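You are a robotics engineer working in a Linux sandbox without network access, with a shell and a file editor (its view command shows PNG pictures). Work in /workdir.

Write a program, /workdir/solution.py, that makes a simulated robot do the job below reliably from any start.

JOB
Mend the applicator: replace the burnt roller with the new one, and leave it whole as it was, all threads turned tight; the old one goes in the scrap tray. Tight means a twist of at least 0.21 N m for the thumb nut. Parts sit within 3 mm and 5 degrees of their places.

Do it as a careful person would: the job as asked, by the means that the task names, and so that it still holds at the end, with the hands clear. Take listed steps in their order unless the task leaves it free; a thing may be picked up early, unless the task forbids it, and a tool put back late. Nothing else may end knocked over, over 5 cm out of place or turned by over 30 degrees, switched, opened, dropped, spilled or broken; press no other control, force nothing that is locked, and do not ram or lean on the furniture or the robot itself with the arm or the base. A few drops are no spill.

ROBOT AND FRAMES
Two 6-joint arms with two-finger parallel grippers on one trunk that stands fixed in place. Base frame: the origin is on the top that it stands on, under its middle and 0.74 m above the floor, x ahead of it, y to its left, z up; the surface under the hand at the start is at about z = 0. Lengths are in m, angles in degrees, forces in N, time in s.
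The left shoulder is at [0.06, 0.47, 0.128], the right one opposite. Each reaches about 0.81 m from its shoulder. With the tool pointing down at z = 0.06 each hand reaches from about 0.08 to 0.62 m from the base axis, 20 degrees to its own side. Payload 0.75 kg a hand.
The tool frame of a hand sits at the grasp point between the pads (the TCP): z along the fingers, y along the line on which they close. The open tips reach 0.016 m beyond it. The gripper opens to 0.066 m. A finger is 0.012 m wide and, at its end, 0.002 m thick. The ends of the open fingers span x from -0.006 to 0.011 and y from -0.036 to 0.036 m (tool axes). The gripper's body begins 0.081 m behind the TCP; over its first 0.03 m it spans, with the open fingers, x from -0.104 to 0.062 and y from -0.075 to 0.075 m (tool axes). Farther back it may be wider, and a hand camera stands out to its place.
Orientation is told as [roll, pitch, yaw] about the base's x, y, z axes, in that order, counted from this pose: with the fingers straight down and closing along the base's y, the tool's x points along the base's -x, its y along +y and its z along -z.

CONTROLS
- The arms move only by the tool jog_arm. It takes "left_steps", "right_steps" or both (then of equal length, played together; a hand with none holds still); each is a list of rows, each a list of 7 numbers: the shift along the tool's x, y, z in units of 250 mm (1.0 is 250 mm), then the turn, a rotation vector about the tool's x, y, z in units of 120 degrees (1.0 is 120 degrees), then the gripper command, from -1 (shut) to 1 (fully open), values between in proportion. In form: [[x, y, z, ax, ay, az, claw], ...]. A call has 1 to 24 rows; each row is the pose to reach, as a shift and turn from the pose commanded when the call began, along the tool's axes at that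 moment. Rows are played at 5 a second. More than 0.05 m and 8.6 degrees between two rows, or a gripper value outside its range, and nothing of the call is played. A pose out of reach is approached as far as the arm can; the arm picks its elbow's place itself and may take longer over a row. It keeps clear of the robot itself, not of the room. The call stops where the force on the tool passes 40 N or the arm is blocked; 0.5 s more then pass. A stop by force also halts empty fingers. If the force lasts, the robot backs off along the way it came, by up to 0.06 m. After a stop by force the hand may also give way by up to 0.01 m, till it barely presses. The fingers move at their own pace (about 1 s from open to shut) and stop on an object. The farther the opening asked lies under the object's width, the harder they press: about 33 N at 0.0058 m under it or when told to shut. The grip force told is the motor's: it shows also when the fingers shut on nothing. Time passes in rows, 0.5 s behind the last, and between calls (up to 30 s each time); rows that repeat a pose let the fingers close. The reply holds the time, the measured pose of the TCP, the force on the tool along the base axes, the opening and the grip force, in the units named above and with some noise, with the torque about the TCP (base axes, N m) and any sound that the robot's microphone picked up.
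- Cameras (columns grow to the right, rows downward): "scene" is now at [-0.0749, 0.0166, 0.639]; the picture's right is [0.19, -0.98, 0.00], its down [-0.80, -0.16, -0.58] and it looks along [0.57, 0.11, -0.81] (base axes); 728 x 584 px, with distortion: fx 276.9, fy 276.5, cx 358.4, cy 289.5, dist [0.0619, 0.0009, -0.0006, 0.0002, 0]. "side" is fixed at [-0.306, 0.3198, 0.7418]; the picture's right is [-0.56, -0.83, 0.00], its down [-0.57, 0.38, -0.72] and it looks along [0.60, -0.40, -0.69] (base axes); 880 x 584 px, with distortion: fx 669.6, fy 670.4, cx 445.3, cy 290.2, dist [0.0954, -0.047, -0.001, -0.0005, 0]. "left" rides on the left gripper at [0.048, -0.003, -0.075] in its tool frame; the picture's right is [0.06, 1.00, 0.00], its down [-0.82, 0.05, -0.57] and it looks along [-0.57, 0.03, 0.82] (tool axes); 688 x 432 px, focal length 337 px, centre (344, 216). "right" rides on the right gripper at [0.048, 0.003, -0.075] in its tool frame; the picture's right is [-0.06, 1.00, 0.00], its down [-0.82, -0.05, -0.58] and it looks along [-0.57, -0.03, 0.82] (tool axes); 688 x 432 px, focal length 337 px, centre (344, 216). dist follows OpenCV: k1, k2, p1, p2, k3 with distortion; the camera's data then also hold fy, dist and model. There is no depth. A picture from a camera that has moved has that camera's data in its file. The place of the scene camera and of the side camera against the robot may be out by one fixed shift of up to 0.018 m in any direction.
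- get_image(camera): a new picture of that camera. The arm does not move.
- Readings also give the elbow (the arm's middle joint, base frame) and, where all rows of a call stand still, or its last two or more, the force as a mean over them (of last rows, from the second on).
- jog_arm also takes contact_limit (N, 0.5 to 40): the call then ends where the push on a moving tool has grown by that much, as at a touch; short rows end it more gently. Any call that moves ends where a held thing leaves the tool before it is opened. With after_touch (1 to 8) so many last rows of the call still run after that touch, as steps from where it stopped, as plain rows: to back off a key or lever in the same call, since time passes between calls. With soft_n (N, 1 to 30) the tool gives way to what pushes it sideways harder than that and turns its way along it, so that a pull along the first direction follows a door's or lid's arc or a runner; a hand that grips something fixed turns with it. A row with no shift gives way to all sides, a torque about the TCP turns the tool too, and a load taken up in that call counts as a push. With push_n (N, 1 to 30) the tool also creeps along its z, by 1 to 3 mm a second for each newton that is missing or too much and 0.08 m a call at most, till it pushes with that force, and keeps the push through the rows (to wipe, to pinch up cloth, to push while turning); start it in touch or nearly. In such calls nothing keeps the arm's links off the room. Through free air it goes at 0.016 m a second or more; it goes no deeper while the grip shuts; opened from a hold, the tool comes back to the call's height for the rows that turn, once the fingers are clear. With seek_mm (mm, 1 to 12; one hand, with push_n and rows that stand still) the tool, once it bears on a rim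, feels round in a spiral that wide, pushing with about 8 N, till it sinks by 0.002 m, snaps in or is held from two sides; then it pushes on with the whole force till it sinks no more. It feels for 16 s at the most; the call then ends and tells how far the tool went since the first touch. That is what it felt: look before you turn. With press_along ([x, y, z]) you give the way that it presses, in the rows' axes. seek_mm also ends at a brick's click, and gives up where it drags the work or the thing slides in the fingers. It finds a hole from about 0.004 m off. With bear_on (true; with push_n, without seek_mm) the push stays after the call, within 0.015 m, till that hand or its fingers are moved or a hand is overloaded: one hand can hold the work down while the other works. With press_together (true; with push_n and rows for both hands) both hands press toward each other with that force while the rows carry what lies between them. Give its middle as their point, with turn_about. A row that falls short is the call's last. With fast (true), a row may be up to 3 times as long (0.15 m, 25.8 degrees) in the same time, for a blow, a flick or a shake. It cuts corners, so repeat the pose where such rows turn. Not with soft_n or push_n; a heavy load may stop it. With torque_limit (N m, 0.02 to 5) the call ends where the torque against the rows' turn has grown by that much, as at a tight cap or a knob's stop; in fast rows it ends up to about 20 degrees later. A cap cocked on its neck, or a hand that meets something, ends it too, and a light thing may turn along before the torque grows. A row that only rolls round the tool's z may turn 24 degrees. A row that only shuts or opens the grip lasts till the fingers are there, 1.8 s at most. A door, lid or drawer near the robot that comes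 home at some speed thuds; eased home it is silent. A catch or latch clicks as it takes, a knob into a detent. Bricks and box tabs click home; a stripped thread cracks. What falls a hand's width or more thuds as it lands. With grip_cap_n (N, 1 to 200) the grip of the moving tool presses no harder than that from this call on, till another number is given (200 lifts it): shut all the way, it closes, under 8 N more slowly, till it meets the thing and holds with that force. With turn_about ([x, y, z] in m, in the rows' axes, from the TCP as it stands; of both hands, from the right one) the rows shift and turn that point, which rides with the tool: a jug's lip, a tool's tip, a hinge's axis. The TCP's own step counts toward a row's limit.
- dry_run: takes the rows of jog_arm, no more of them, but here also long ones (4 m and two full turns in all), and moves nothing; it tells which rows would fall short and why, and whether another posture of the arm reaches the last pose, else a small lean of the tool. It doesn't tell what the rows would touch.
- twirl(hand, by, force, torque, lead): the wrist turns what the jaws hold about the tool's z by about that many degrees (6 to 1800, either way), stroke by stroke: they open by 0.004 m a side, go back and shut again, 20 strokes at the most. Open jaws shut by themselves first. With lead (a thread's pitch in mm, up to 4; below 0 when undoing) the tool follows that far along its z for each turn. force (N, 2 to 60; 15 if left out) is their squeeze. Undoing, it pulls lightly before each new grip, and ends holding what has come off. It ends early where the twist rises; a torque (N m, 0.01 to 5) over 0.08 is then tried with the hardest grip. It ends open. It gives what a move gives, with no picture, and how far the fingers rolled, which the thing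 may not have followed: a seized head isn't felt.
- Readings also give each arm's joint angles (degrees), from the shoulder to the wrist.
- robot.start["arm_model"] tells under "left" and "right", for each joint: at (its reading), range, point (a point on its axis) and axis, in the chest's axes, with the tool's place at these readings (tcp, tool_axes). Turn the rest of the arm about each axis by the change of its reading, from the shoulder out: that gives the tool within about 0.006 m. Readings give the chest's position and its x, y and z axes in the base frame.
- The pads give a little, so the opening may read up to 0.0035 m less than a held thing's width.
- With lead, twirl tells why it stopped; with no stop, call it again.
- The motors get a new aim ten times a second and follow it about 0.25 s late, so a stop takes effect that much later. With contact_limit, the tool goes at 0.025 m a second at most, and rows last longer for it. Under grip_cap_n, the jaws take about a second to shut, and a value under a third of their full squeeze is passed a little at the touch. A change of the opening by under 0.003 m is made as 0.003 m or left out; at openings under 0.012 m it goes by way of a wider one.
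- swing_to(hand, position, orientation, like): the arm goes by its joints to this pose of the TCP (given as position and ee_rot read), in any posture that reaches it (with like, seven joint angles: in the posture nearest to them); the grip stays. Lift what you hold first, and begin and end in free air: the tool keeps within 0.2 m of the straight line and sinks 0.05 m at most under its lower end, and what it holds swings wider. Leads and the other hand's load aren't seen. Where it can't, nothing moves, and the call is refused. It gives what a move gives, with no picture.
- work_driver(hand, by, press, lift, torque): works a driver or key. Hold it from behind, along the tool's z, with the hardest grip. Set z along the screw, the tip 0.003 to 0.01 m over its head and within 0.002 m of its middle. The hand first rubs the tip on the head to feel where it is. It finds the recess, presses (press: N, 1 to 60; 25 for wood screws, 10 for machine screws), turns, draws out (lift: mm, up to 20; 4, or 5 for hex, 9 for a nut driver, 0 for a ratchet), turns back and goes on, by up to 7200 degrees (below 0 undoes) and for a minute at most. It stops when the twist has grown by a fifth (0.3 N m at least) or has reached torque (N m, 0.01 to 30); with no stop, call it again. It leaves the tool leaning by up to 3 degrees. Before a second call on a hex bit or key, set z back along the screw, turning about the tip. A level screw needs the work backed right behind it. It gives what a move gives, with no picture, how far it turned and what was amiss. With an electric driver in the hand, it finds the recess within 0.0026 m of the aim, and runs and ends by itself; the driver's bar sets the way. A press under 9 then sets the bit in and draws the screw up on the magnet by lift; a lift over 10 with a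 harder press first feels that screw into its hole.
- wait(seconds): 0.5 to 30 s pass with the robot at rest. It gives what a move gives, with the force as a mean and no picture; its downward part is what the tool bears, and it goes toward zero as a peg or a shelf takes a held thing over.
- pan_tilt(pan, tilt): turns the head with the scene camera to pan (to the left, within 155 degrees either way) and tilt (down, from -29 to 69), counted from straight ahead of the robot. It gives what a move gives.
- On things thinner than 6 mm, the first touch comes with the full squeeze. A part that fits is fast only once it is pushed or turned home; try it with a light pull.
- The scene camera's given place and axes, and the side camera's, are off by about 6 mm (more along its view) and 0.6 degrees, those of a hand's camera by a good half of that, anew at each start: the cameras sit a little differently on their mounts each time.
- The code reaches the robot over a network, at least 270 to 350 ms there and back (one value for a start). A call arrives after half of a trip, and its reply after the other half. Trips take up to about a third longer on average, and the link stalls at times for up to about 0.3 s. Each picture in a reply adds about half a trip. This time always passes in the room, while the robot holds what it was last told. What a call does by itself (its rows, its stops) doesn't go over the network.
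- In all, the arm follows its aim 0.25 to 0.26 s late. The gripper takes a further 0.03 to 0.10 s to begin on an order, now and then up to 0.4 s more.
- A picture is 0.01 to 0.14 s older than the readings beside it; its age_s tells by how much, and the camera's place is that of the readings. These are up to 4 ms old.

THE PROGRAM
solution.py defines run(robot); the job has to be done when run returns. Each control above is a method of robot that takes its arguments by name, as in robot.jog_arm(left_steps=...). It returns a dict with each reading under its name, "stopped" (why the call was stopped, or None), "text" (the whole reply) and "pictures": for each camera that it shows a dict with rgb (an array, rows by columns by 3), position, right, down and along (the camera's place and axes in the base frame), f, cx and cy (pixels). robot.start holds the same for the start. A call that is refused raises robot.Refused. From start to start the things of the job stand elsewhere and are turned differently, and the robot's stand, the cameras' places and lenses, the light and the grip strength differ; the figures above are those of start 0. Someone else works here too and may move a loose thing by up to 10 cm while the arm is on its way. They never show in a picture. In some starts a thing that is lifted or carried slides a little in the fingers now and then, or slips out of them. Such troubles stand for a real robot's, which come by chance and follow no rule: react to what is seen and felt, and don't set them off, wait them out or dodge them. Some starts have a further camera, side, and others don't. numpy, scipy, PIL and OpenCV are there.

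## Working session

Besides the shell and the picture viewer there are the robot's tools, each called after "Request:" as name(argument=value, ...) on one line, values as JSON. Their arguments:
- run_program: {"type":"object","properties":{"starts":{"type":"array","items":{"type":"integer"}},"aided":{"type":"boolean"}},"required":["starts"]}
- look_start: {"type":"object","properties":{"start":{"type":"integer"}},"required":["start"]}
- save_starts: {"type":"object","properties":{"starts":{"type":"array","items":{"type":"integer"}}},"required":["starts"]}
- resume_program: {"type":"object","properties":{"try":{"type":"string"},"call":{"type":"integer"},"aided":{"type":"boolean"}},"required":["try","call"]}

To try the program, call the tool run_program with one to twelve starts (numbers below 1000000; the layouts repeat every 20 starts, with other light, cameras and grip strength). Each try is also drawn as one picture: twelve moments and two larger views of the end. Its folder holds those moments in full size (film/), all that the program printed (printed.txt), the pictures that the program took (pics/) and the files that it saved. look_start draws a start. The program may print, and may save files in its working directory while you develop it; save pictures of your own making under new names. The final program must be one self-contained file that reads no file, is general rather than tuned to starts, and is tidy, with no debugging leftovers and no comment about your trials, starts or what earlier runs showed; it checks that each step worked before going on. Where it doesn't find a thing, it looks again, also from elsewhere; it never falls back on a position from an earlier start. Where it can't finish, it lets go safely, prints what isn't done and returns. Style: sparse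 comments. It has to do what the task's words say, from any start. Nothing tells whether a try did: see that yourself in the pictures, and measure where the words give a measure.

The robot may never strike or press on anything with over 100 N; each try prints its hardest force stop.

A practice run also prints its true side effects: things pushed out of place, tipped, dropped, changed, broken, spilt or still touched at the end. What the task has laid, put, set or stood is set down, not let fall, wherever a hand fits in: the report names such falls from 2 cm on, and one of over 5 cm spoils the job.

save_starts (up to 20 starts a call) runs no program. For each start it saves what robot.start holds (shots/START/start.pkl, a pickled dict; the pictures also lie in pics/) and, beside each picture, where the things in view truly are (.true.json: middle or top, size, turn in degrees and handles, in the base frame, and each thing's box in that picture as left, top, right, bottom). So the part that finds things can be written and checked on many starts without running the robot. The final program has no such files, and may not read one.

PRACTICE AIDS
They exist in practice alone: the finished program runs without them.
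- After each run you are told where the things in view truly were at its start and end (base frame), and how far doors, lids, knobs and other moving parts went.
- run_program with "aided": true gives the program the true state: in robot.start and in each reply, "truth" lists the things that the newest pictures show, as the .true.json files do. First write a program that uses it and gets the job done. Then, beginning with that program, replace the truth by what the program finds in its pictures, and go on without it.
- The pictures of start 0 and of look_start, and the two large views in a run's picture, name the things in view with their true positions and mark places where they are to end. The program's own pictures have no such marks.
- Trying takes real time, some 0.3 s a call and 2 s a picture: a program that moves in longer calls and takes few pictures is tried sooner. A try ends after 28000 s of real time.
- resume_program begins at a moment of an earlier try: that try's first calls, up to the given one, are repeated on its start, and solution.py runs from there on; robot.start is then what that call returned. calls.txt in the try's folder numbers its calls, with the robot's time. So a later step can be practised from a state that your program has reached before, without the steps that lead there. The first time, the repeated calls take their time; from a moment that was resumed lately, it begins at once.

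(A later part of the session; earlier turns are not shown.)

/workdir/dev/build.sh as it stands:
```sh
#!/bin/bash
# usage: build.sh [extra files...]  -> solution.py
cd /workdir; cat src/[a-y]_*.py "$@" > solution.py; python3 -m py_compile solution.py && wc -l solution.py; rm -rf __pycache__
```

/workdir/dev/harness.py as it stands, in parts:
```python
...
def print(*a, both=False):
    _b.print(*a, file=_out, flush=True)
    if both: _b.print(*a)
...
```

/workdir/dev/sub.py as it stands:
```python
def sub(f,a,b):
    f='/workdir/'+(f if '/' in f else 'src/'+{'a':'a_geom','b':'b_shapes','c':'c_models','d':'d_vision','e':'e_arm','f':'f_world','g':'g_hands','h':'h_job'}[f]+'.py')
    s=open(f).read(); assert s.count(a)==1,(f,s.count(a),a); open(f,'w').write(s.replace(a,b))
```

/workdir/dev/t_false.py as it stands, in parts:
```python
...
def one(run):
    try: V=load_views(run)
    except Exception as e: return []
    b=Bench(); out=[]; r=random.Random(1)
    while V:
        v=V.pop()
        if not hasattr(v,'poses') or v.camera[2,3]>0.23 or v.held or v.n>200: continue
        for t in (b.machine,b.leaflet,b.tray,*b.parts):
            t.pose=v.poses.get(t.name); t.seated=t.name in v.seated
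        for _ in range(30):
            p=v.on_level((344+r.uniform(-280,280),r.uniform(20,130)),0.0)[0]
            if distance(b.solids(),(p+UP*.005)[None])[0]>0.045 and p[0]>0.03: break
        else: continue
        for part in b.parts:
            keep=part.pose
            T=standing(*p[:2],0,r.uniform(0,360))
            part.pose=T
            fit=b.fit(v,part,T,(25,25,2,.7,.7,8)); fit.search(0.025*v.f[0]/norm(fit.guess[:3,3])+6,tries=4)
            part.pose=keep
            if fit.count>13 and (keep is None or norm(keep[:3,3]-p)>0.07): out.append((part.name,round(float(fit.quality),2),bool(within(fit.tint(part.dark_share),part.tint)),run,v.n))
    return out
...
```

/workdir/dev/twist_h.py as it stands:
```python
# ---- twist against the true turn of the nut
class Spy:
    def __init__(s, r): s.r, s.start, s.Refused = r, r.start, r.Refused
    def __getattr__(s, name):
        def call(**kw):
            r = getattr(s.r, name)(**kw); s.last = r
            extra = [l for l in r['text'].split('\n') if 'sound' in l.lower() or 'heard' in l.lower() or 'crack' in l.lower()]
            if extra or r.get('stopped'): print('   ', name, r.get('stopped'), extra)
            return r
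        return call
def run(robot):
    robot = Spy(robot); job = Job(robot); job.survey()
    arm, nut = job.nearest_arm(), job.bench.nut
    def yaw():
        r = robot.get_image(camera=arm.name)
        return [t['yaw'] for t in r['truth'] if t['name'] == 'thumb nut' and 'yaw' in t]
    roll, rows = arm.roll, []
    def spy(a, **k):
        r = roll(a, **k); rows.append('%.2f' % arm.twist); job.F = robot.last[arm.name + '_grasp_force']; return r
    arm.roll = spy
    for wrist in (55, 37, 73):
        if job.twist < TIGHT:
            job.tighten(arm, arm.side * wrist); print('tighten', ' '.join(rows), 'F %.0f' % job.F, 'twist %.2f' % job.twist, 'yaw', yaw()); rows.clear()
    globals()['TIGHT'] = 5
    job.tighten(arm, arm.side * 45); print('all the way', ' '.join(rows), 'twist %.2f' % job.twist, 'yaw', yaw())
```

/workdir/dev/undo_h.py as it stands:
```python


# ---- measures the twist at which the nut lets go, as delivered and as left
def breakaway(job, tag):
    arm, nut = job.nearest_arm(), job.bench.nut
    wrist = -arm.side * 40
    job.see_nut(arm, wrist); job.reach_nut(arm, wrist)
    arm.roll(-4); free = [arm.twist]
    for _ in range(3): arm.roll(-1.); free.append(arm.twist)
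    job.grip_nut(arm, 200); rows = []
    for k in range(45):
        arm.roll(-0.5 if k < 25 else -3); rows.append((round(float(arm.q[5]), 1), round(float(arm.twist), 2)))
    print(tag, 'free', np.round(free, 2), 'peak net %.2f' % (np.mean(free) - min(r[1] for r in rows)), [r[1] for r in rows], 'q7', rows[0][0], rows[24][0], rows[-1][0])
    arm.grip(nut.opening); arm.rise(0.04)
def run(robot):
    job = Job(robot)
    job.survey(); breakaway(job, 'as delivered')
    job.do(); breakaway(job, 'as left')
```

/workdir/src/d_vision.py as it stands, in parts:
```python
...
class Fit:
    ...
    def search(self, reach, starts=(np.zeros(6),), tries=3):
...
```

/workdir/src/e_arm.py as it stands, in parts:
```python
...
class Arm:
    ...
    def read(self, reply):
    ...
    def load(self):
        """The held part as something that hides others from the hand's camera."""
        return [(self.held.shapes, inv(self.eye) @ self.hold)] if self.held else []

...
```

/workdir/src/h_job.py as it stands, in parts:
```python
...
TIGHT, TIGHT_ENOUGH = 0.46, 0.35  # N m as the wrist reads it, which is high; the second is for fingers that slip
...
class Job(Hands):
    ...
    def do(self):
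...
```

```bash
cd /workdir/runs && python3 - <<'E'
import glob,re,numpy as np,collections
D=collections.defaultdict(list)
for f in sorted(glob.glob('02[0-9]_*/detail.txt')+glob.glob('03[0-2]_*/detail.txt')):
    for l in open(f):
        m=re.search(r'(on_pins|spot|hold|sight) ([a-z ]+?) q (\S+) n (\d+) x \[([^\]]*)\]',l)
        if m:
            x=[float(v) for v in m.group(5).split()]; D[m.group(1)+' '+m.group(2)].append((float(m.group(3)),int(m.group(4)),x[2],np.hypot(*x[:2])))
        m=re.search(r'on_pins ([a-z ]+?): none',l)
        if m: D['none '+m.group(1)].append((0,0,0,0))
for k,a in sorted(D.items()):
    a=np.array(a); print('%-22s'%k,len(a),'q',np.sort(a[:,0])[:5],'%.2f'%np.median(a[:,0]),'n',np.sort(a[:,1])[:3],end=' ')
    print(('z %s %.1f xy %s'%(np.sort(a[:,2])[-5:],np.median(a[:,2]),np.sort(a[:,3])[-4:].round(1))) if k.startswith('on_') else '')
E
cd /workdir/dev && python3 - <<'E'
from sub import sub
sub('h',"TIGHT, TIGHT_ENOUGH = 0.46, 0.35 ","TIGHT, TIGHT_ENOUGH = 0.5, 0.4 ")
sub('h',"if self.bench.nut.rise > 0.0012:","if self.bench.nut.rise > 0.0022:")
E
```

```text
hold bridge            294 q [0.66 0.7  0.7  0.7  0.71] 0.85 n [160. 166. 171.] 
hold burnt roller      382 q [0.54 0.57 0.57 0.58 0.61] 0.76 n [148. 191. 191.] 
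hold new roller        178 q [0.44 0.52 0.53 0.55 0.59] 0.75 n [140. 141. 141.] 
hold thumb nut         310 q [0.49 0.56 0.56 0.56 0.56] 0.68 n [ 85.  89. 103.] 
none burnt roller      5 q [0 0 0 0 0] 0.00 n [0 0 0] 
none new roller        10 q [0 0 0 0 0] 0.00 n [0 0 0] 
none thumb nut         3 q [0 0 0] 0.00 n [0 0 0] 
on_pins bridge         67 q [0.69 0.7  0.72 0.72 0.73] 0.83 n [110. 111. 113.] z [0.4 0.5 0.5 0.6 0.8] -0.1 xy [0.4 0.4 0.4 0.4]
on_pins burnt roller   11 q [0.47 0.49 0.5  0.55 0.57] 0.58 n [133. 134. 134.] z [0.  0.4 0.4 0.6 0.7] -0.1 xy [0.2 0.2 0.3 0.4]
on_pins new roller     66 q [0.49 0.5  0.51 0.52 0.52] 0.58 n [173. 178. 181.] z [1.3 1.3 1.4 1.4 1.5] 0.9 xy [0.5 0.5 0.6 0.8]
on_pins thumb nut      381 q [0.54 0.54 0.56 0.56 0.57] 0.69 n [85. 85. 86.] z [8.9 8.9 8.9 9.  9.5] 7.7 xy [0.5 0.6 0.6 0.6]
sight left             426 q [0.4  0.4  0.41 0.42 0.44] 0.61 n [188. 192. 197.] 
sight right            1057 q [0.42 0.43 0.43 0.43 0.44] 0.62 n [187. 191. 194.] 
spot bridge            233 q [0.6  0.67 0.67 0.68 0.69] 0.82 n [93. 93. 94.] 
spot burnt roller      251 q [0.4  0.43 0.43 0.44 0.44] 0.57 n [ 49.  72. 136.] 
spot new roller        207 q [0.29 0.31 0.32 0.32 0.33] 0.55 n [ 68.  98. 100.] 
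spot scrap tray        103 q [0.49 0.53 0.54 0.59 0.7 ] 0.82 n [54. 57. 58.] 
spot thumb nut         247 q [0.49 0.51 0.52 0.53 0.53] 0.64 n [59. 68. 72.] 
```

```bash
cd /workdir && ls dev/*.png dev/*.jpg 2>/dev/null | head -40; python3 - <<'E'
import cv2,glob,json
best=[]
for f in glob.glob('/workdir/shots/*/pics/*.true.json'):
    t=json.load(open(f))
    for x in t['things']:
        if x['name']=='applicator leaflet' and 'box' in x:
            l,tp,r,b=x['box']; best.append(((r-l)*(b-tp),f,x['box']))
best.sort(reverse=True)
for b in best[:8]: print(b)
side=[b for b in best if 'side' in b[1]]
for b in side[:3]: print(b)
_,f,(l,t,r,b)=side[0]
i=cv2.imread(f.replace('.true.json','.png'))[max(int(t)-5,0):int(b)+5,max(int(l)-5,0):int(r)+5]
cv2.imwrite('/workdir/dev/leaf_check.png',cv2.resize(i,None,fx=4,fy=4,interpolation=cv2.INTER_CUBIC))
E
```

```text
dev/m.png
dev/m0.png
dev/m1.png
(201458, '/workdir/shots/11/pics/000_left.true.json', [0, 49, 526, 432])
(197984, '/workdir/shots/1/pics/000_right.true.json', [150, 64, 688, 432])
(186732, '/workdir/shots/7/pics/000_right.true.json', [60, 81, 592, 432])
(165000, '/workdir/shots/3/pics/000_left.true.json', [0, 57, 440, 432])
(155820, '/workdir/shots/6/pics/000_left.true.json', [0, 114, 490, 432])
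(149445, '/workdir/shots/1/pics/000_side.true.json', [444, 101, 849, 470])
(142272, '/workdir/shots/1012/pics/000_left.true.json', [0, 90, 416, 432])
(140452, '/workdir/shots/14/pics/000_left.true.json', [45, 140, 526, 432])
(149445, '/workdir/shots/1/pics/000_side.true.json', [444, 101, 849, 470])
(133200, '/workdir/shots/11/pics/000_side.true.json', [456, 78, 826, 438])
(130900, '/workdir/shots/12/pics/000_side.true.json', [525, 86, 875, 460])
```

View /workdir/dev/leaf_check.png

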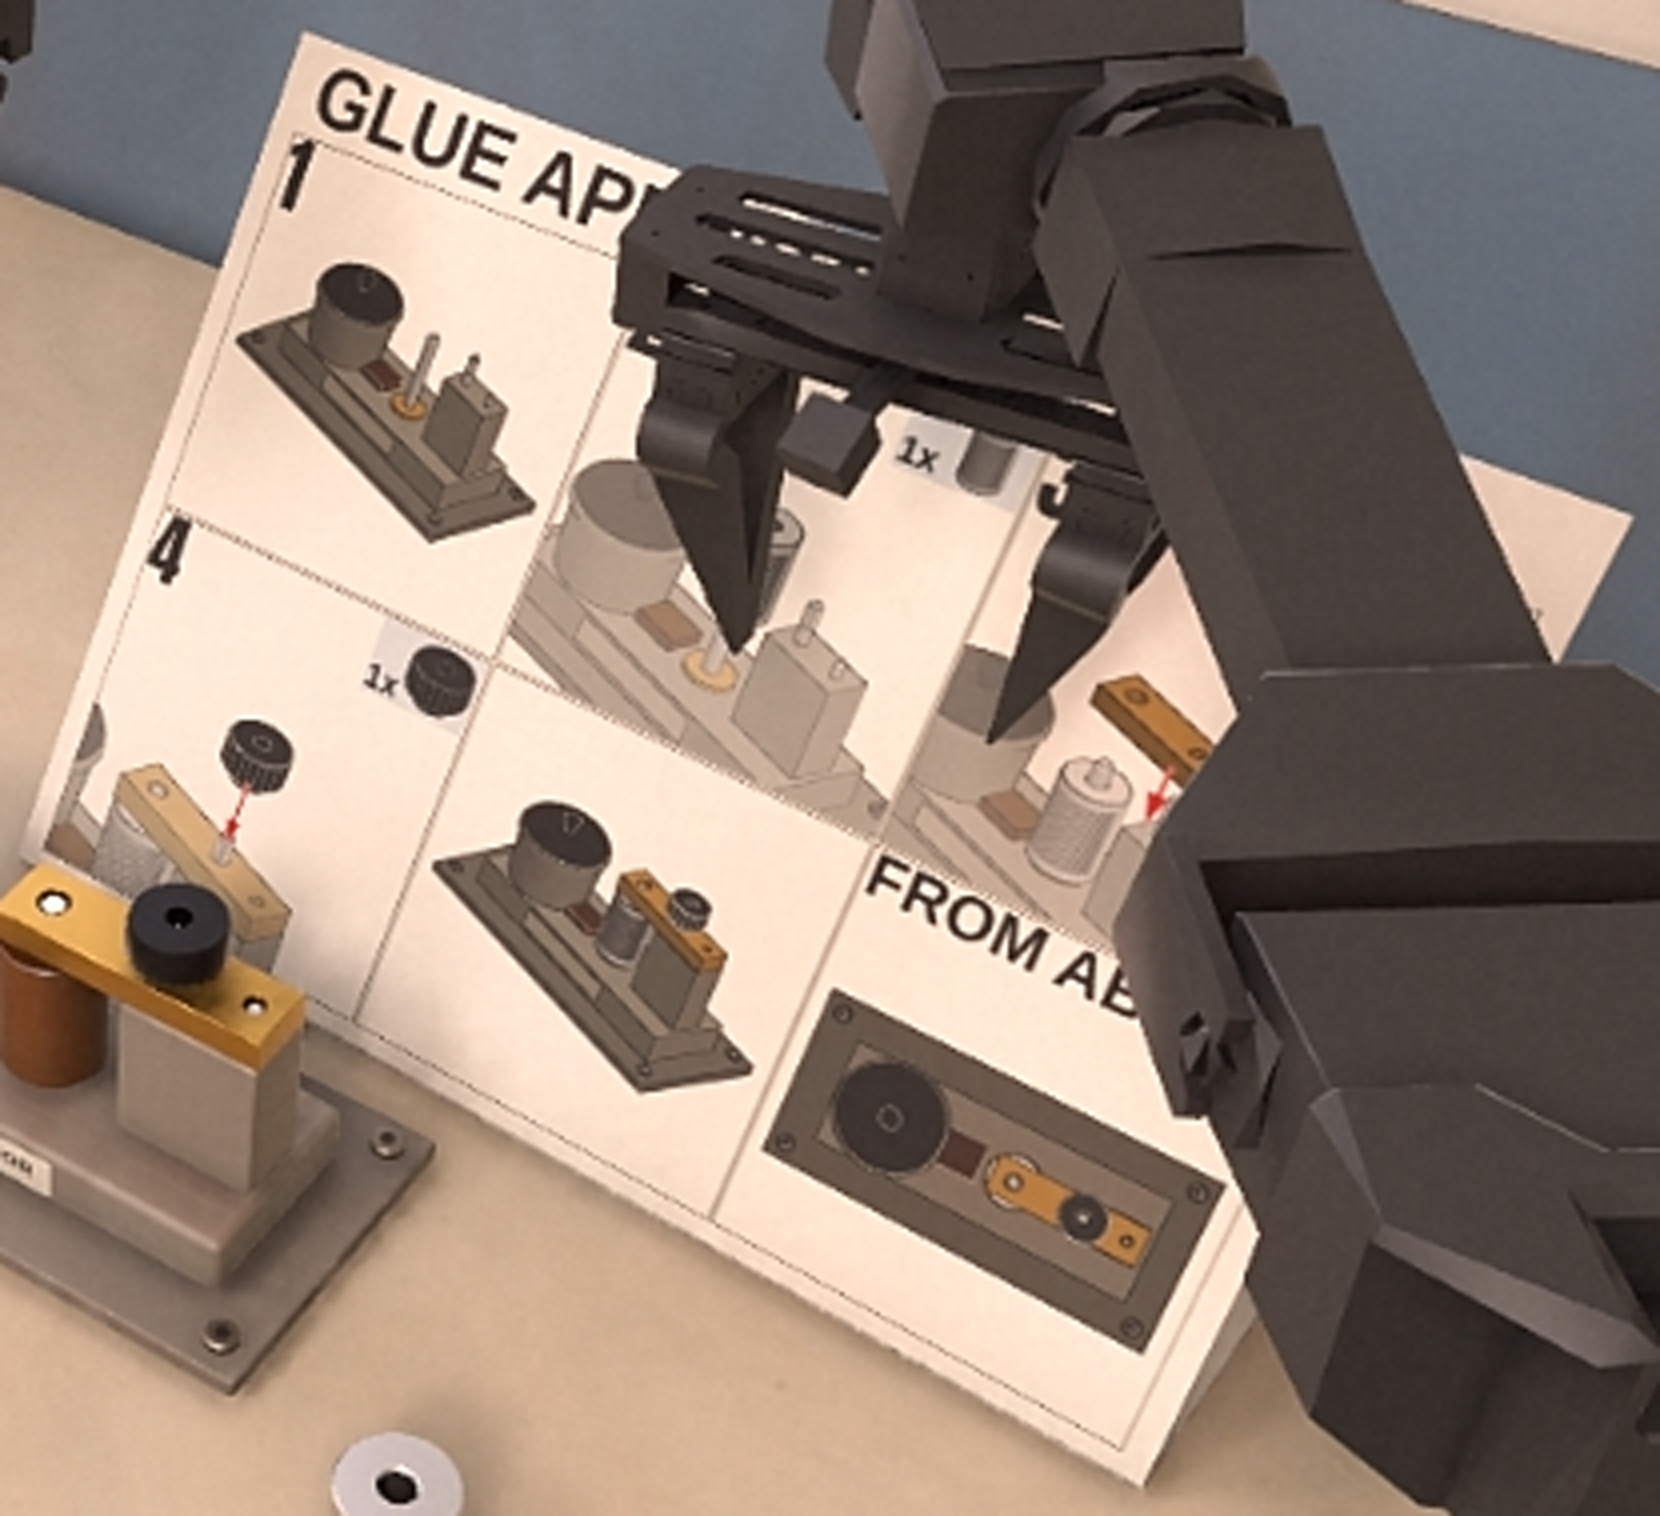

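```bash
cd /workdir && python3 - <<'E'
s=open('dev/undo_h.py').read()
s=s[:s.index('def run(robot)')].replace("range(45)","range(30)").replace("-0.5 if k < 25 else -3","-0.75").replace("rows[24][0], ","")
t=open('dev/twist_h.py').read(); t=t[t.index('class Spy'):t.index('def run(robot)')]
s+=t+'''def run(robot):
    job = Job(Spy(robot)); arm = job.nearest_arm
    _t = job.tighten
    def tighten(arm, wrist):
        roll, rows = arm.roll, []
        def spy(a, **k):
            r = roll(a, **k); rows.append('%.2f' % arm.twist); return r
        arm.roll = spy
        try: _t(arm, wrist)
        finally: arm.roll = roll; print('tighten', ' '.join(rows))
    job.tighten = tighten
    job.do(); breakaway(job, 'as left')
'''
open('dev/undo_h.py','w').write(s)
E
dev/build.sh dev/undo_h.py
```

```text
1767 solution.py
```

Request:
run_program(starts=[200002,200003,100007,100009,100016,100023], aided=true)

```text
start 200002: the program ran to its end; ended at 809 s after 438 calls; force stops 0; side effects: none; picture: runs/037_start200002/film.png
truly, at the start (base frame, m): new roller middle [0.325, -0.265, 0.026], turned 16.0 degrees; bearing bridge middle [0.28, -0.025, 0.093], turned -90.0 degrees; thumb nut middle [0.28, -0.036, 0.109], turned -90.0 degrees; burnt roller middle [0.28, 0.01, 0.06], turned -90.0 degrees; scrap tray top [0.159, 0.186, 0.004], turned -124.0 degrees; scrap tray middle [0.159, 0.186, 0.015], turned -124.0 degrees; applicator leaflet middle [0.567, 0.093, 0.133], turned -91.0 degrees
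truly, at the end (base frame, m): new roller middle [0.28, 0.01, 0.06], turned 141.0 degrees; bearing bridge middle [0.28, -0.025, 0.093], turned -90.0 degrees; thumb nut middle [0.28, -0.036, 0.109], turned 4.0 degrees; burnt roller middle [0.163, 0.181, 0.03], turned -49.0 degrees; scrap tray top [0.159, 0.186, 0.004], turned -124.0 degrees; scrap tray middle [0.159, 0.186, 0.015], turned -124.0 degrees; applicator leaflet middle [0.567, 0.093, 0.133], turned -91.0 degrees
    jog_arm stopped in row 9 (right hand): the held thing left the tool; the commanded pose is now the measured one []
Setback: the new roller slipped from the fingers.
    jog_arm stopped in row 11 (right hand): the torque grew by the amount asked; the commanded pose is now the measured one []
tighten 0.04 0.36 0.45 0.38 0.37 0.32 0.28 0.27 0.19 0.07 0.13 0.16 0.26 0.30 0.37 0.46 0.46 0.51 0.55 0.57
Done; the thumb nut took a twist of 0.51 N m.
as left free [-0.03 -0.01 -0.01 -0.02] peak net 0.42 [-0.04, -0.25, -0.29, -0.3, -0.34, -0.32, -0.38, -0.38, -0.44, -0.43, -0.43, -0.37, -0.33, -0.31, -0.29, -0.28, -0.15, -0.21, -0.13, -0.1, -0.06, -0.06, -0.07, -0.09, -0.03, -0.07, -0.08, -0.05, -0.06, -0.09] q7 31.8 9.5

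start 200003: the program ran to its end; ended at 733 s after 395 calls; force stops 0; side effects: none; picture: runs/037_start200003/film.png
truly, at the start (base frame, m): new roller middle [0.298, -0.224, 0.026], turned -58.0 degrees; bearing bridge middle [0.18, -0.075, 0.093], turned -90.0 degrees; thumb nut middle [0.18, -0.086, 0.109], turned -90.0 degrees; burnt roller middle [0.18, -0.04, 0.06], turned -90.0 degrees; scrap tray top [0.228, 0.222, 0.004], turned -122.0 degrees; applicator leaflet middle [0.472, -0.036, 0.133], turned -92.0 degrees; scrap tray middle [0.228, 0.222, 0.015], turned -122.0 degrees
truly, at the end (base frame, m): new roller middle [0.18, -0.04, 0.06], turned -15.0 degrees; bearing bridge middle [0.18, -0.075, 0.093], turned -90.0 degrees; thumb nut middle [0.18, -0.086, 0.109], turned 158.0 degrees; burnt roller middle [0.231, 0.219, 0.03], turned -62.0 degrees; scrap tray top [0.228, 0.222, 0.004], turned -122.0 degrees; scrap tray middle [0.228, 0.222, 0.015], turned -122.0 degrees; applicator leaflet middle [0.472, -0.036, 0.133], turned -92.0 degrees
    jog_arm stopped in row 4 (right hand): the torque grew by the amount asked; the commanded pose is now the measured one []
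tighten 0.04 0.34 0.46 0.51 0.55 0.48 0.54 0.52 0.50 0.50 0.46 0.42 0.28 0.34 0.30 0.32 0.39 0.52 0.61 0.57
Done; the thumb nut took a twist of 0.53 N m.
as left free [-0.   -0.06  0.01  0.02] peak net 0.57 [-0.09, -0.3, -0.47, -0.56, -0.57, -0.58, -0.46, -0.46, -0.43, -0.44, -0.4, -0.37, -0.27, -0.25, -0.25, -0.2, -0.18, -0.09, -0.14, -0.13, -0.05, -0.09, -0.1, -0.12, -0.14, -0.13, -0.13, -0.03, -0.08, -0.09] q7 32.0 10.4

start 100007: the program ran to its end; ended at 1053 s after 535 calls; force stops 0; side effects: none; picture: runs/037_start100007/film.png
truly, at the start (base frame, m): new roller middle [0.112, -0.057, 0.026], turned 33.0 degrees; bearing bridge middle [0.23, -0.025, 0.093], turned -90.0 degrees; thumb nut middle [0.23, -0.036, 0.109], turned -90.0 degrees; burnt roller middle [0.23, 0.01, 0.06], turned -90.0 degrees; scrap tray top [0.171, 0.282, 0.004], turned -105.0 degrees; applicator leaflet middle [0.448, -0.089, 0.133], turned -80.0 degrees; scrap tray middle [0.171, 0.282, 0.015], turned -105.0 degrees
truly, at the end (base frame, m): new roller middle [0.23, 0.01, 0.06], turned 30.0 degrees; bearing bridge middle [0.23, -0.025, 0.093], turned -90.0 degrees; thumb nut middle [0.23, -0.036, 0.109], turned -51.0 degrees; burnt roller middle [0.173, 0.28, 0.03], turned -25.0 degrees; scrap tray top [0.171, 0.282, 0.004], turned -105.0 degrees; applicator leaflet middle [0.448, -0.089, 0.133], turned -80.0 degrees; scrap tray middle [0.171, 0.282, 0.015], turned -105.0 degrees
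    jog_arm stopped in row 5 (right hand): the held thing left the tool; the commanded pose is now the measured one []
Setback: the thumb nut slipped from the fingers.
    jog_arm stopped in row 6 (right hand): the held thing left the tool; the commanded pose is now the measured one []
Setback: the thumb nut slipped from the fingers.
Setback: the right hand does not reach [ 0.2  -0.18  0.03].
    jog_arm stopped in row 11 (right hand): the torque grew by the amount asked; the commanded pose is now the measured one []
tighten 0.03 0.38 0.42 0.41 0.43 0.37 0.32 0.30 0.26 0.31 0.19 0.11 0.12 0.22 0.28 0.35 0.43 0.45 0.55 0.64
Done; the thumb nut took a twist of 0.53 N m.
as left free [-0.03 -0.02 -0.   -0.05] peak net 0.46 [-0.15, -0.24, -0.29, -0.26, -0.34, -0.4, -0.39, -0.34, -0.37, -0.46, -0.48, -0.43, -0.36, -0.33, -0.28, -0.31, -0.21, -0.19, -0.16, -0.18, -0.17, -0.09, -0.1, -0.12, -0.08, -0.08, -0.07, -0.09, -0.09, -0.08] q7 32.1 10.1

start 100009: the program ran to its end; ended at 751 s after 410 calls; force stops 0; side effects: none; picture: runs/037_start100009/film.png
truly, at the start (base frame, m): new roller middle [0.339, 0.062, 0.026], turned 139.0 degrees; bearing bridge middle [0.23, -0.075, 0.093], turned -90.0 degrees; thumb nut middle [0.23, -0.086, 0.109], turned -90.0 degrees; burnt roller middle [0.23, -0.04, 0.06], turned -90.0 degrees; scrap tray top [0.32, 0.237, 0.004], turned -119.0 degrees; scrap tray middle [0.32, 0.237, 0.015], turned -119.0 degrees; applicator leaflet middle [0.542, 0.085, 0.133], turned -94.0 degrees
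truly, at the end (base frame, m): new roller middle [0.23, -0.04, 0.06], turned 109.0 degrees; bearing bridge middle [0.23, -0.075, 0.093], turned -90.0 degrees; thumb nut middle [0.23, -0.086, 0.109], turned 129.0 degrees; burnt roller middle [0.324, 0.232, 0.03], turned -59.0 degrees; scrap tray top [0.32, 0.237, 0.004], turned -119.0 degrees; scrap tray middle [0.32, 0.237, 0.015], turned -119.0 degrees; applicator leaflet middle [0.542, 0.085, 0.133], turned -94.0 degrees
    jog_arm stopped in row 8 (right hand): the held thing left the tool; the commanded pose is now the measured one []
Setback: the bridge slipped from the fingers.
    jog_arm stopped in row 11 (right hand): the torque grew by the amount asked; the commanded pose is now the measured one []
tighten 0.03 0.25 0.26 0.19 0.15 0.13 0.19 0.29 0.35 0.40 0.45 0.45 0.51 0.57 0.57
Done; the thumb nut took a twist of 0.53 N m.
as left free [-0.05 -0.02 -0.02  0.04] peak net 0.41 [-0.08, -0.28, -0.26, -0.21, -0.15, -0.16, -0.17, -0.1, -0.12, -0.14, -0.2, -0.17, -0.24, -0.28, -0.31, -0.36, -0.4, -0.39, -0.33, -0.42, -0.36, -0.35, -0.36, -0.28, -0.16, -0.19, -0.16, -0.1, -0.08, -0.03] q7 34.7 12.1

start 100016: the program ran to its end; ended at 744 s after 421 calls; force stops 0; side effects: none; picture: runs/037_start100016/film.png
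truly, at the start (base frame, m): new roller middle [0.411, -0.178, 0.026], turned -147.0 degrees; bearing bridge middle [0.33, -0.025, 0.093], turned -90.0 degrees; thumb nut middle [0.33, -0.036, 0.109], turned -90.0 degrees; burnt roller middle [0.33, 0.01, 0.06], turned -90.0 degrees; scrap tray top [0.194, 0.188, 0.004], turned -101.0 degrees; scrap tray middle [0.194, 0.188, 0.015], turned -101.0 degrees; applicator leaflet middle [0.612, 0.072, 0.133], turned -104.0 degrees
truly, at the end (base frame, m): new roller middle [0.33, 0.01, 0.06], turned -119.0 degrees; bearing bridge middle [0.33, -0.025, 0.093], turned -90.0 degrees; thumb nut middle [0.33, -0.036, 0.109], turned 143.0 degrees; burnt roller middle [0.194, 0.185, 0.03], turned -56.0 degrees; scrap tray top [0.194, 0.187, 0.004], turned -101.0 degrees; scrap tray middle [0.194, 0.187, 0.015], turned -101.0 degrees; applicator leaflet middle [0.612, 0.072, 0.133], turned -104.0 degrees
    jog_arm stopped in row 3 (right hand): the torque grew by the amount asked; the commanded pose is now the measured one []
tighten 0.07 0.04 0.04 0.06 0.12 0.16 0.20 0.26 0.30 0.37 0.42 0.42 0.34 0.37 0.31 0.28 0.27 0.24 0.19 0.14 0.23 0.29 0.32 0.41 0.47
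tighten 0.02 0.23 0.35 0.10 0.21 0.23 0.28 0.22 0.25 0.31 0.33 0.36 0.39 0.40 0.52 0.53 0.55
Done; the thumb nut took a twist of 0.51 N m.
as left free [-0.03 -0.05 -0.08 -0.01] peak net 0.39 [-0.06, -0.35, -0.44, -0.44, -0.42, -0.36, -0.3, -0.31, -0.25, -0.24, -0.17, -0.12, -0.12, -0.11, -0.07, -0.05, -0.03, -0.08, -0.05, -0.05, -0.07, -0.04, -0.08, -0.04, -0.06, -0.09, -0.1, -0.05, -0.04, -0.06] q7 34.8 12.6

start 100023: the program ran to its end; ended at 739 s after 386 calls; force stops 0; side effects: none; picture: runs/037_start100023/film.png
truly, at the start (base frame, m): new roller middle [0.298, -0.224, 0.026], turned -58.0 degrees; bearing bridge middle [0.18, -0.075, 0.093], turned -90.0 degrees; thumb nut middle [0.18, -0.086, 0.109], turned -90.0 degrees; burnt roller middle [0.18, -0.04, 0.06], turned -90.0 degrees; scrap tray top [0.228, 0.222, 0.004], turned -122.0 degrees; applicator leaflet middle [0.472, -0.036, 0.133], turned -92.0 degrees; scrap tray middle [0.228, 0.222, 0.015], turned -122.0 degrees
truly, at the end (base frame, m): new roller middle [0.18, -0.04, 0.06], turned -43.0 degrees; bearing bridge middle [0.18, -0.075, 0.093], turned -90.0 degrees; thumb nut middle [0.18, -0.086, 0.109], turned 130.0 degrees; burnt roller middle [0.229, 0.222, 0.03], turned -63.0 degrees; scrap tray top [0.228, 0.222, 0.004], turned -122.0 degrees; scrap tray middle [0.228, 0.222, 0.015], turned -122.0 degrees; applicator leaflet middle [0.472, -0.036, 0.133], turned -92.0 degrees
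    jog_arm stopped in row 6 (right hand): the held thing left the tool; the commanded pose is now the measured one []
Setback: the bridge slipped from the fingers.
    jog_arm stopped in row 11 (right hand): the torque grew by the amount asked; the commanded pose is now the measured one []
tighten -0.01 0.34 0.39 0.45 0.52 0.60
Done; the thumb nut took a twist of 0.52 N m.
as left free [-0.01 -0.03 -0.01  0.01] peak net 0.45 [-0.07, -0.3, -0.45, -0.46, -0.42, -0.39, -0.34, -0.3, -0.3, -0.21, -0.21, -0.17, -0.13, -0.15, -0.08, -0.03, -0.04, -0.06, -0.06, -0.08, -0.02, -0.07, -0.08, -0.05, -0.03, -0.07, -0.08, -0.07, -0.06, -0.05] q7 32.1 10.2
```

```bash
cd /workdir && dev/build.sh; awk 'length>120{print FNR": "$0}' solution.py; grep -n "truth\|open(\|pickle\|imwrite" solution.py; md5sum solution.py; cp solution.py dev/final_v2.py
```

```text
1732 solution.py
a98b611e5b4c2894444c8966f0e9e767  solution.py
```

Request:
run_program(starts=[200006,200007,200008,200009,200010,200011,200012,200013], aided=false)

```text
start 200006: the program ran to its end; ended at 679 s after 341 calls; force stops 0; side effects: none; picture: runs/038_start200006/film.png
truly, at the start (base frame, m): new roller middle [0.264, -0.206, 0.026], turned -175.0 degrees; bearing bridge middle [0.28, -0.075, 0.093], turned -90.0 degrees; thumb nut middle [0.28, -0.086, 0.109], turned -90.0 degrees; burnt roller middle [0.28, -0.04, 0.06], turned -90.0 degrees; scrap tray top [0.241, 0.249, 0.004], turned -101.0 degrees; applicator leaflet middle [0.473, 0.037, 0.133], turned -91.0 degrees; scrap tray middle [0.241, 0.249, 0.015], turned -101.0 degrees
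truly, at the end (base frame, m): new roller middle [0.28, -0.04, 0.06], turned -134.0 degrees; bearing bridge middle [0.28, -0.075, 0.093], turned -90.0 degrees; thumb nut middle [0.28, -0.086, 0.109], turned 0.0 degrees; burnt roller middle [0.244, 0.247, 0.03], turned -56.0 degrees; scrap tray top [0.241, 0.249, 0.004], turned -101.0 degrees; scrap tray middle [0.241, 0.249, 0.015], turned -101.0 degrees; applicator leaflet middle [0.473, 0.037, 0.133], turned -91.0 degrees
Done; the thumb nut took a twist of 0.52 N m.

start 200007: the program ran to its end; ended at 698 s after 347 calls; force stops 0; side effects: none; picture: runs/038_start200007/film.png
truly, at the start (base frame, m): new roller middle [0.112, -0.057, 0.026], turned 33.0 degrees; bearing bridge middle [0.23, -0.025, 0.093], turned -90.0 degrees; thumb nut middle [0.23, -0.036, 0.109], turned -90.0 degrees; burnt roller middle [0.23, 0.01, 0.06], turned -90.0 degrees; scrap tray top [0.171, 0.282, 0.004], turned -105.0 degrees; applicator leaflet middle [0.448, -0.089, 0.133], turned -80.0 degrees; scrap tray middle [0.171, 0.282, 0.015], turned -105.0 degrees
truly, at the end (base frame, m): new roller middle [0.23, 0.01, 0.06], turned 23.0 degrees; bearing bridge middle [0.23, -0.025, 0.093], turned -90.0 degrees; thumb nut middle [0.23, -0.036, 0.109], turned -80.0 degrees; burnt roller middle [0.171, 0.279, 0.03], turned -30.0 degrees; scrap tray top [0.171, 0.282, 0.004], turned -105.0 degrees; scrap tray middle [0.171, 0.282, 0.015], turned -105.0 degrees; applicator leaflet middle [0.448, -0.089, 0.133], turned -80.0 degrees
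Setback: the thumb nut is not where it was.
Done; the thumb nut took a twist of 0.54 N m.

start 200008: the program ran to its end; ended at 653 s after 325 calls; force stops 0; side effects: none; picture: runs/038_start200008/film.png
truly, at the start (base frame, m): new roller middle [0.209, -0.2, 0.026], turned 129.0 degrees; bearing bridge middle [0.28, -0.075, 0.093], turned -90.0 degrees; thumb nut middle [0.28, -0.086, 0.109], turned -90.0 degrees; burnt roller middle [0.28, -0.04, 0.06], turned -90.0 degrees; scrap tray top [0.255, 0.204, 0.004], turned -77.0 degrees; applicator leaflet middle [0.539, 0.036, 0.133], turned -70.0 degrees; scrap tray middle [0.255, 0.204, 0.015], turned -77.0 degrees
truly, at the end (base frame, m): new roller middle [0.28, -0.04, 0.06], turned -154.0 degrees; bearing bridge middle [0.28, -0.075, 0.093], turned -90.0 degrees; thumb nut middle [0.28, -0.086, 0.109], turned -26.0 degrees; burnt roller middle [0.256, 0.201, 0.03], turned -47.0 degrees; scrap tray top [0.255, 0.204, 0.004], turned -77.0 degrees; scrap tray middle [0.255, 0.204, 0.015], turned -77.0 degrees
Setback: the bridge slipped from the fingers.
Done; the thumb nut took a twist of 0.53 N m.

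start 200009: the program ran to its end; ended at 669 s after 349 calls; force stops 0; side effects: none; picture: runs/038_start200009/film.png
truly, at the start (base frame, m): new roller middle [0.339, 0.062, 0.026], turned 139.0 degrees; bearing bridge middle [0.23, -0.075, 0.093], turned -90.0 degrees; thumb nut middle [0.23, -0.086, 0.109], turned -90.0 degrees; burnt roller middle [0.23, -0.04, 0.06], turned -90.0 degrees; scrap tray top [0.32, 0.237, 0.004], turned -119.0 degrees; scrap tray middle [0.32, 0.237, 0.015], turned -119.0 degrees; applicator leaflet middle [0.542, 0.085, 0.133], turned -94.0 degrees
truly, at the end (base frame, m): new roller middle [0.23, -0.04, 0.06], turned 121.0 degrees; bearing bridge middle [0.23, -0.075, 0.093], turned -90.0 degrees; thumb nut middle [0.23, -0.086, 0.109], turned -9.0 degrees; burnt roller middle [0.322, 0.235, 0.03], turned -59.0 degrees; scrap tray top [0.32, 0.237, 0.004], turned -119.0 degrees; scrap tray middle [0.32, 0.237, 0.015], turned -119.0 degrees
Done; the thumb nut took a twist of 0.50 N m.

start 200010: the program ran to its end; ended at 655 s after 327 calls; force stops 0; side effects: none; picture: runs/038_start200010/film.png
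truly, at the start (base frame, m): new roller middle [0.097, -0.004, 0.026], turned 153.0 degrees; bearing bridge middle [0.28, -0.025, 0.093], turned -90.0 degrees; thumb nut middle [0.28, -0.036, 0.109], turned -90.0 degrees; burnt roller middle [0.28, 0.01, 0.06], turned -90.0 degrees; scrap tray top [0.34, 0.311, 0.004], turned -77.0 degrees; scrap tray middle [0.34, 0.311, 0.015], turned -77.0 degrees; applicator leaflet middle [0.562, 0.008, 0.133], turned -86.0 degrees
truly, at the end (base frame, m): new roller middle [0.28, 0.01, 0.06], turned -149.0 degrees; bearing bridge middle [0.28, -0.025, 0.093], turned -90.0 degrees; thumb nut middle [0.28, -0.036, 0.109], turned 8.0 degrees; burnt roller middle [0.344, 0.309, 0.03], turned -32.0 degrees; scrap tray top [0.341, 0.311, 0.004], turned -77.0 degrees; scrap tray middle [0.341, 0.311, 0.015], turned -77.0 degrees
Done; the thumb nut took a twist of 0.51 N m.

start 200011: the program ran to its end; ended at 678 s after 355 calls; force stops 0; side effects: none; picture: runs/038_start200011/film.png
truly, at the start (base frame, m): new roller middle [0.349, -0.231, 0.026], turned -160.0 degrees; bearing bridge middle [0.23, -0.075, 0.093], turned -90.0 degrees; thumb nut middle [0.23, -0.086, 0.109], turned -90.0 degrees; burnt roller middle [0.23, -0.04, 0.06], turned -90.0 degrees; scrap tray top [0.206, 0.249, 0.004], turned -76.0 degrees; applicator leaflet middle [0.469, 0.041, 0.133], turned -95.0 degrees; scrap tray middle [0.206, 0.249, 0.015], turned -76.0 degrees
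truly, at the end (base frame, m): new roller middle [0.23, -0.04, 0.06], turned -144.0 degrees; bearing bridge middle [0.23, -0.075, 0.093], turned -90.0 degrees; thumb nut middle [0.23, -0.086, 0.109], turned -9.0 degrees; burnt roller middle [0.205, 0.242, 0.03], turned -46.0 degrees; scrap tray top [0.206, 0.249, 0.004], turned -76.0 degrees; scrap tray middle [0.206, 0.249, 0.015], turned -76.0 degrees; applicator leaflet middle [0.469, 0.041, 0.133], turned -95.0 degrees
Done; the thumb nut took a twist of 0.50 N m.

start 200012: the program ran to its end; ended at 633 s after 332 calls; force stops 0; side effects: none; picture: runs/038_start200012/film.png
truly, at the start (base frame, m): new roller middle [0.124, -0.061, 0.026], turned 85.0 degrees; bearing bridge middle [0.28, -0.075, 0.093], turned -90.0 degrees; thumb nut middle [0.28, -0.086, 0.109], turned -90.0 degrees; burnt roller middle [0.28, -0.04, 0.06], turned -90.0 degrees; scrap tray top [0.285, 0.223, 0.004], turned -98.0 degrees; scrap tray middle [0.285, 0.223, 0.015], turned -98.0 degrees; applicator leaflet middle [0.545, 0.016, 0.133], turned -97.0 degrees
truly, at the end (base frame, m): new roller middle [0.28, -0.04, 0.06], turned 74.0 degrees; bearing bridge middle [0.28, -0.075, 0.093], turned -90.0 degrees; thumb nut middle [0.28, -0.086, 0.109], turned 3.0 degrees; burnt roller middle [0.289, 0.222, 0.03], turned -53.0 degrees; scrap tray top [0.285, 0.223, 0.004], turned -98.0 degrees; scrap tray middle [0.285, 0.223, 0.015], turned -98.0 degrees
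Done; the thumb nut took a twist of 0.56 N m.

start 200013: the program ran to its end; ended at 621 s after 318 calls; force stops 0; side effects: none; picture: runs/038_start200013/film.png
truly, at the start (base frame, m): new roller middle [0.038, -0.13, 0.026], turned 144.0 degrees; bearing bridge middle [0.28, -0.075, 0.093], turned -90.0 degrees; thumb nut middle [0.28, -0.086, 0.109], turned -90.0 degrees; burnt roller middle [0.28, -0.04, 0.06], turned -90.0 degrees; scrap tray top [0.356, 0.253, 0.004], turned -67.0 degrees; applicator leaflet middle [0.559, -0.139, 0.133], turned -83.0 degrees; scrap tray middle [0.356, 0.253, 0.015], turned -67.0 degrees
truly, at the end (base frame, m): new roller middle [0.28, -0.04, 0.06], turned 160.0 degrees; bearing bridge middle [0.28, -0.075, 0.093], turned -90.0 degrees; thumb nut middle [0.28, -0.086, 0.109], turned 153.0 degrees; burnt roller middle [0.359, 0.249, 0.03], turned -35.0 degrees; scrap tray top [0.356, 0.253, 0.004], turned -67.0 degrees; scrap tray middle [0.356, 0.253, 0.015], turned -67.0 degrees
Done; the thumb nut took a twist of 0.51 N m.
```

Request:
run_program(starts=[200014,200015,200016,200017,200018,200019,200020,200021], aided=false)

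```text
start 200014: the program ran to its end; ended at 711 s after 371 calls; force stops 0; side effects: none; picture: runs/039_start200014/film.png
truly, at the start (base frame, m): new roller middle [0.259, -0.234, 0.026], turned -48.0 degrees; bearing bridge middle [0.28, -0.075, 0.093], turned -90.0 degrees; thumb nut middle [0.28, -0.086, 0.109], turned -90.0 degrees; burnt roller middle [0.28, -0.04, 0.06], turned -90.0 degrees; scrap tray top [0.287, 0.258, 0.004], turned -87.0 degrees; applicator leaflet middle [0.484, 0.01, 0.133], turned -84.0 degrees; scrap tray middle [0.287, 0.258, 0.015], turned -87.0 degrees
truly, at the end (base frame, m): new roller middle [0.28, -0.04, 0.06], turned -3.0 degrees; bearing bridge middle [0.28, -0.075, 0.093], turned -90.0 degrees; thumb nut middle [0.28, -0.086, 0.109], turned -11.0 degrees; burnt roller middle [0.29, 0.254, 0.03], turned -41.0 degrees; scrap tray top [0.287, 0.258, 0.004], turned -87.0 degrees; scrap tray middle [0.287, 0.258, 0.015], turned -87.0 degrees
Done; the thumb nut took a twist of 0.52 N m.

start 200015: the program ran to its end; ended at 668 s after 336 calls; force stops 0; side effects: none; picture: runs/039_start200015/film.png
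truly, at the start (base frame, m): new roller middle [0.133, -0.158, 0.026], turned 156.0 degrees; bearing bridge middle [0.33, -0.025, 0.093], turned -90.0 degrees; thumb nut middle [0.33, -0.036, 0.109], turned -90.0 degrees; burnt roller middle [0.33, 0.01, 0.06], turned -90.0 degrees; scrap tray top [0.387, 0.28, 0.004], turned -101.0 degrees; scrap tray middle [0.387, 0.28, 0.015], turned -101.0 degrees; applicator leaflet middle [0.601, 0.14, 0.133], turned -86.0 degrees
truly, at the end (base frame, m): new roller middle [0.33, 0.01, 0.06], turned 147.0 degrees; bearing bridge middle [0.33, -0.025, 0.093], turned -90.0 degrees; thumb nut middle [0.33, -0.036, 0.109], turned 89.0 degrees; burnt roller middle [0.393, 0.276, 0.03], turned -40.0 degrees; scrap tray top [0.387, 0.28, 0.004], turned -101.0 degrees; scrap tray middle [0.387, 0.28, 0.015], turned -101.0 degrees
Done; the thumb nut took a twist of 0.53 N m.

start 200016: the program ran to its end; ended at 701 s after 359 calls; force stops 0; side effects: none; picture: runs/039_start200016/film.png
truly, at the start (base frame, m): new roller middle [0.411, -0.178, 0.026], turned -147.0 degrees; bearing bridge middle [0.33, -0.025, 0.093], turned -90.0 degrees; thumb nut middle [0.33, -0.036, 0.109], turned -90.0 degrees; burnt roller middle [0.33, 0.01, 0.06], turned -90.0 degrees; scrap tray top [0.194, 0.188, 0.004], turned -101.0 degrees; scrap tray middle [0.194, 0.188, 0.015], turned -101.0 degrees; applicator leaflet middle [0.612, 0.072, 0.133], turned -104.0 degrees
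truly, at the end (base frame, m): new roller middle [0.33, 0.01, 0.06], turned -102.0 degrees; bearing bridge middle [0.33, -0.025, 0.093], turned -90.0 degrees; thumb nut middle [0.33, -0.036, 0.109], turned 102.0 degrees; burnt roller middle [0.195, 0.184, 0.03], turned -55.0 degrees; scrap tray top [0.195, 0.186, 0.004], turned -101.0 degrees; scrap tray middle [0.195, 0.186, 0.015], turned -101.0 degrees
Done; the thumb nut took a twist of 0.50 N m.

start 200017: the program ran to its end; ended at 842 s after 423 calls; force stops 0; side effects: none; picture: runs/039_start200017/film.png
truly, at the start (base frame, m): new roller middle [0.403, 0.047, 0.026], turned 18.0 degrees; bearing bridge middle [0.28, -0.025, 0.093], turned -90.0 degrees; thumb nut middle [0.28, -0.036, 0.109], turned -90.0 degrees; burnt roller middle [0.28, 0.01, 0.06], turned -90.0 degrees; scrap tray top [0.356, 0.294, 0.004], turned -88.0 degrees; scrap tray middle [0.356, 0.294, 0.015], turned -88.0 degrees; applicator leaflet middle [0.59, -0.011, 0.133], turned -88.0 degrees
truly, at the end (base frame, m): new roller middle [0.28, 0.01, 0.06], turned -12.0 degrees; bearing bridge middle [0.28, -0.025, 0.093], turned -91.0 degrees; thumb nut middle [0.28, -0.036, 0.109], turned 132.0 degrees; burnt roller middle [0.357, 0.289, 0.03], turned -43.0 degrees; scrap tray top [0.357, 0.294, 0.004], turned -88.0 degrees; scrap tray middle [0.357, 0.294, 0.015], turned -88.0 degrees
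Setback: the bridge slipped from the fingers.
Setback: the bridge slipped from the fingers.
Done; the thumb nut took a twist of 0.53 N m.

start 200018: the program ran to its end; ended at 684 s after 351 calls; force stops 0; side effects: none; picture: runs/039_start200018/film.png
truly, at the start (base frame, m): new roller middle [0.317, -0.299, 0.026], turned 35.0 degrees; bearing bridge middle [0.28, -0.075, 0.093], turned -90.0 degrees; thumb nut middle [0.28, -0.086, 0.109], turned -90.0 degrees; burnt roller middle [0.28, -0.04, 0.06], turned -90.0 degrees; scrap tray top [0.309, 0.255, 0.004], turned -122.0 degrees; scrap tray middle [0.309, 0.255, 0.015], turned -122.0 degrees; applicator leaflet middle [0.56, 0.031, 0.133], turned -106.0 degrees
truly, at the end (base frame, m): new roller middle [0.28, -0.04, 0.06], turned 75.0 degrees; bearing bridge middle [0.28, -0.075, 0.093], turned -90.0 degrees; thumb nut middle [0.28, -0.086, 0.109], turned 150.0 degrees; burnt roller middle [0.312, 0.254, 0.03], turned -93.0 degrees; scrap tray top [0.309, 0.255, 0.004], turned -122.0 degrees; scrap tray middle [0.309, 0.255, 0.015], turned -122.0 degrees
Setback: the burnt roller slipped from the fingers.
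Done; the thumb nut took a twist of 0.52 N m.

start 200019: the program ran to its end; ended at 631 s after 332 calls; force stops 0; side effects: none; picture: runs/039_start200019/film.png
truly, at the start (base frame, m): new roller middle [0.313, -0.234, 0.026], turned -136.0 degrees; bearing bridge middle [0.28, -0.075, 0.093], turned -90.0 degrees; thumb nut middle [0.28, -0.086, 0.109], turned -90.0 degrees; burnt roller middle [0.28, -0.04, 0.06], turned -90.0 degrees; scrap tray top [0.256, 0.21, 0.004], turned -87.0 degrees; scrap tray middle [0.256, 0.21, 0.015], turned -87.0 degrees; applicator leaflet middle [0.585, 0.003, 0.133], turned -100.0 degrees
truly, at the end (base frame, m): new roller middle [0.28, -0.04, 0.06], turned -105.0 degrees; bearing bridge middle [0.28, -0.075, 0.093], turned -90.0 degrees; thumb nut middle [0.28, -0.086, 0.109], turned 142.0 degrees; burnt roller middle [0.259, 0.21, 0.03], turned -42.0 degrees; scrap tray top [0.256, 0.21, 0.004], turned -88.0 degrees; scrap tray middle [0.256, 0.21, 0.015], turned -88.0 degrees
Done; the thumb nut took a twist of 0.52 N m.

start 200020: the program ran to its end; ended at 699 s after 361 calls; force stops 0; side effects: none; picture: runs/039_start200020/film.png
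truly, at the start (base frame, m): new roller middle [0.334, -0.236, 0.026], turned 151.0 degrees; bearing bridge middle [0.28, -0.075, 0.093], turned -90.0 degrees; thumb nut middle [0.28, -0.086, 0.109], turned -90.0 degrees; burnt roller middle [0.28, -0.04, 0.06], turned -90.0 degrees; scrap tray top [0.153, 0.215, 0.004], turned -104.0 degrees; applicator leaflet middle [0.5, 0.078, 0.133], turned -79.0 degrees; scrap tray middle [0.153, 0.215, 0.015], turned -104.0 degrees
truly, at the end (base frame, m): new roller middle [0.28, -0.04, 0.06], turned 150.0 degrees; bearing bridge middle [0.28, -0.075, 0.093], turned -90.0 degrees; thumb nut middle [0.28, -0.086, 0.109], turned 138.0 degrees; burnt roller middle [0.15, 0.212, 0.03], turned -73.0 degrees; scrap tray top [0.153, 0.215, 0.004], turned -104.0 degrees; scrap tray middle [0.153, 0.215, 0.015], turned -104.0 degrees; applicator leaflet middle [0.5, 0.078, 0.133], turned -79.0 degrees
Setback: the new roller is not where it was.
Done; the thumb nut took a twist of 0.60 N m.

start 200021: the program ran to its end; ended at 637 s after 327 calls; force stops 0; side effects: none; picture: runs/039_start200021/film.png
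truly, at the start (base frame, m): new roller middle [0.19, -0.222, 0.026], turned 37.0 degrees; bearing bridge middle [0.28, -0.075, 0.093], turned -90.0 degrees; thumb nut middle [0.28, -0.086, 0.109], turned -90.0 degrees; burnt roller middle [0.28, -0.04, 0.06], turned -90.0 degrees; scrap tray top [0.198, 0.196, 0.004], turned -82.0 degrees; applicator leaflet middle [0.455, -0.173, 0.133], turned -93.0 degrees; scrap tray middle [0.198, 0.196, 0.015], turned -82.0 degrees
truly, at the end (base frame, m): new roller middle [0.28, -0.04, 0.06], turned 68.0 degrees; bearing bridge middle [0.28, -0.075, 0.093], turned -89.0 degrees; thumb nut middle [0.28, -0.086, 0.109], turned 150.0 degrees; burnt roller middle [0.201, 0.192, 0.03], turned -52.0 degrees; scrap tray top [0.198, 0.195, 0.004], turned -82.0 degrees; scrap tray middle [0.198, 0.195, 0.015], turned -82.0 degrees; applicator leaflet middle [0.455, -0.173, 0.133], turned -93.0 degrees
Done; the thumb nut took a twist of 0.50 N m.
```

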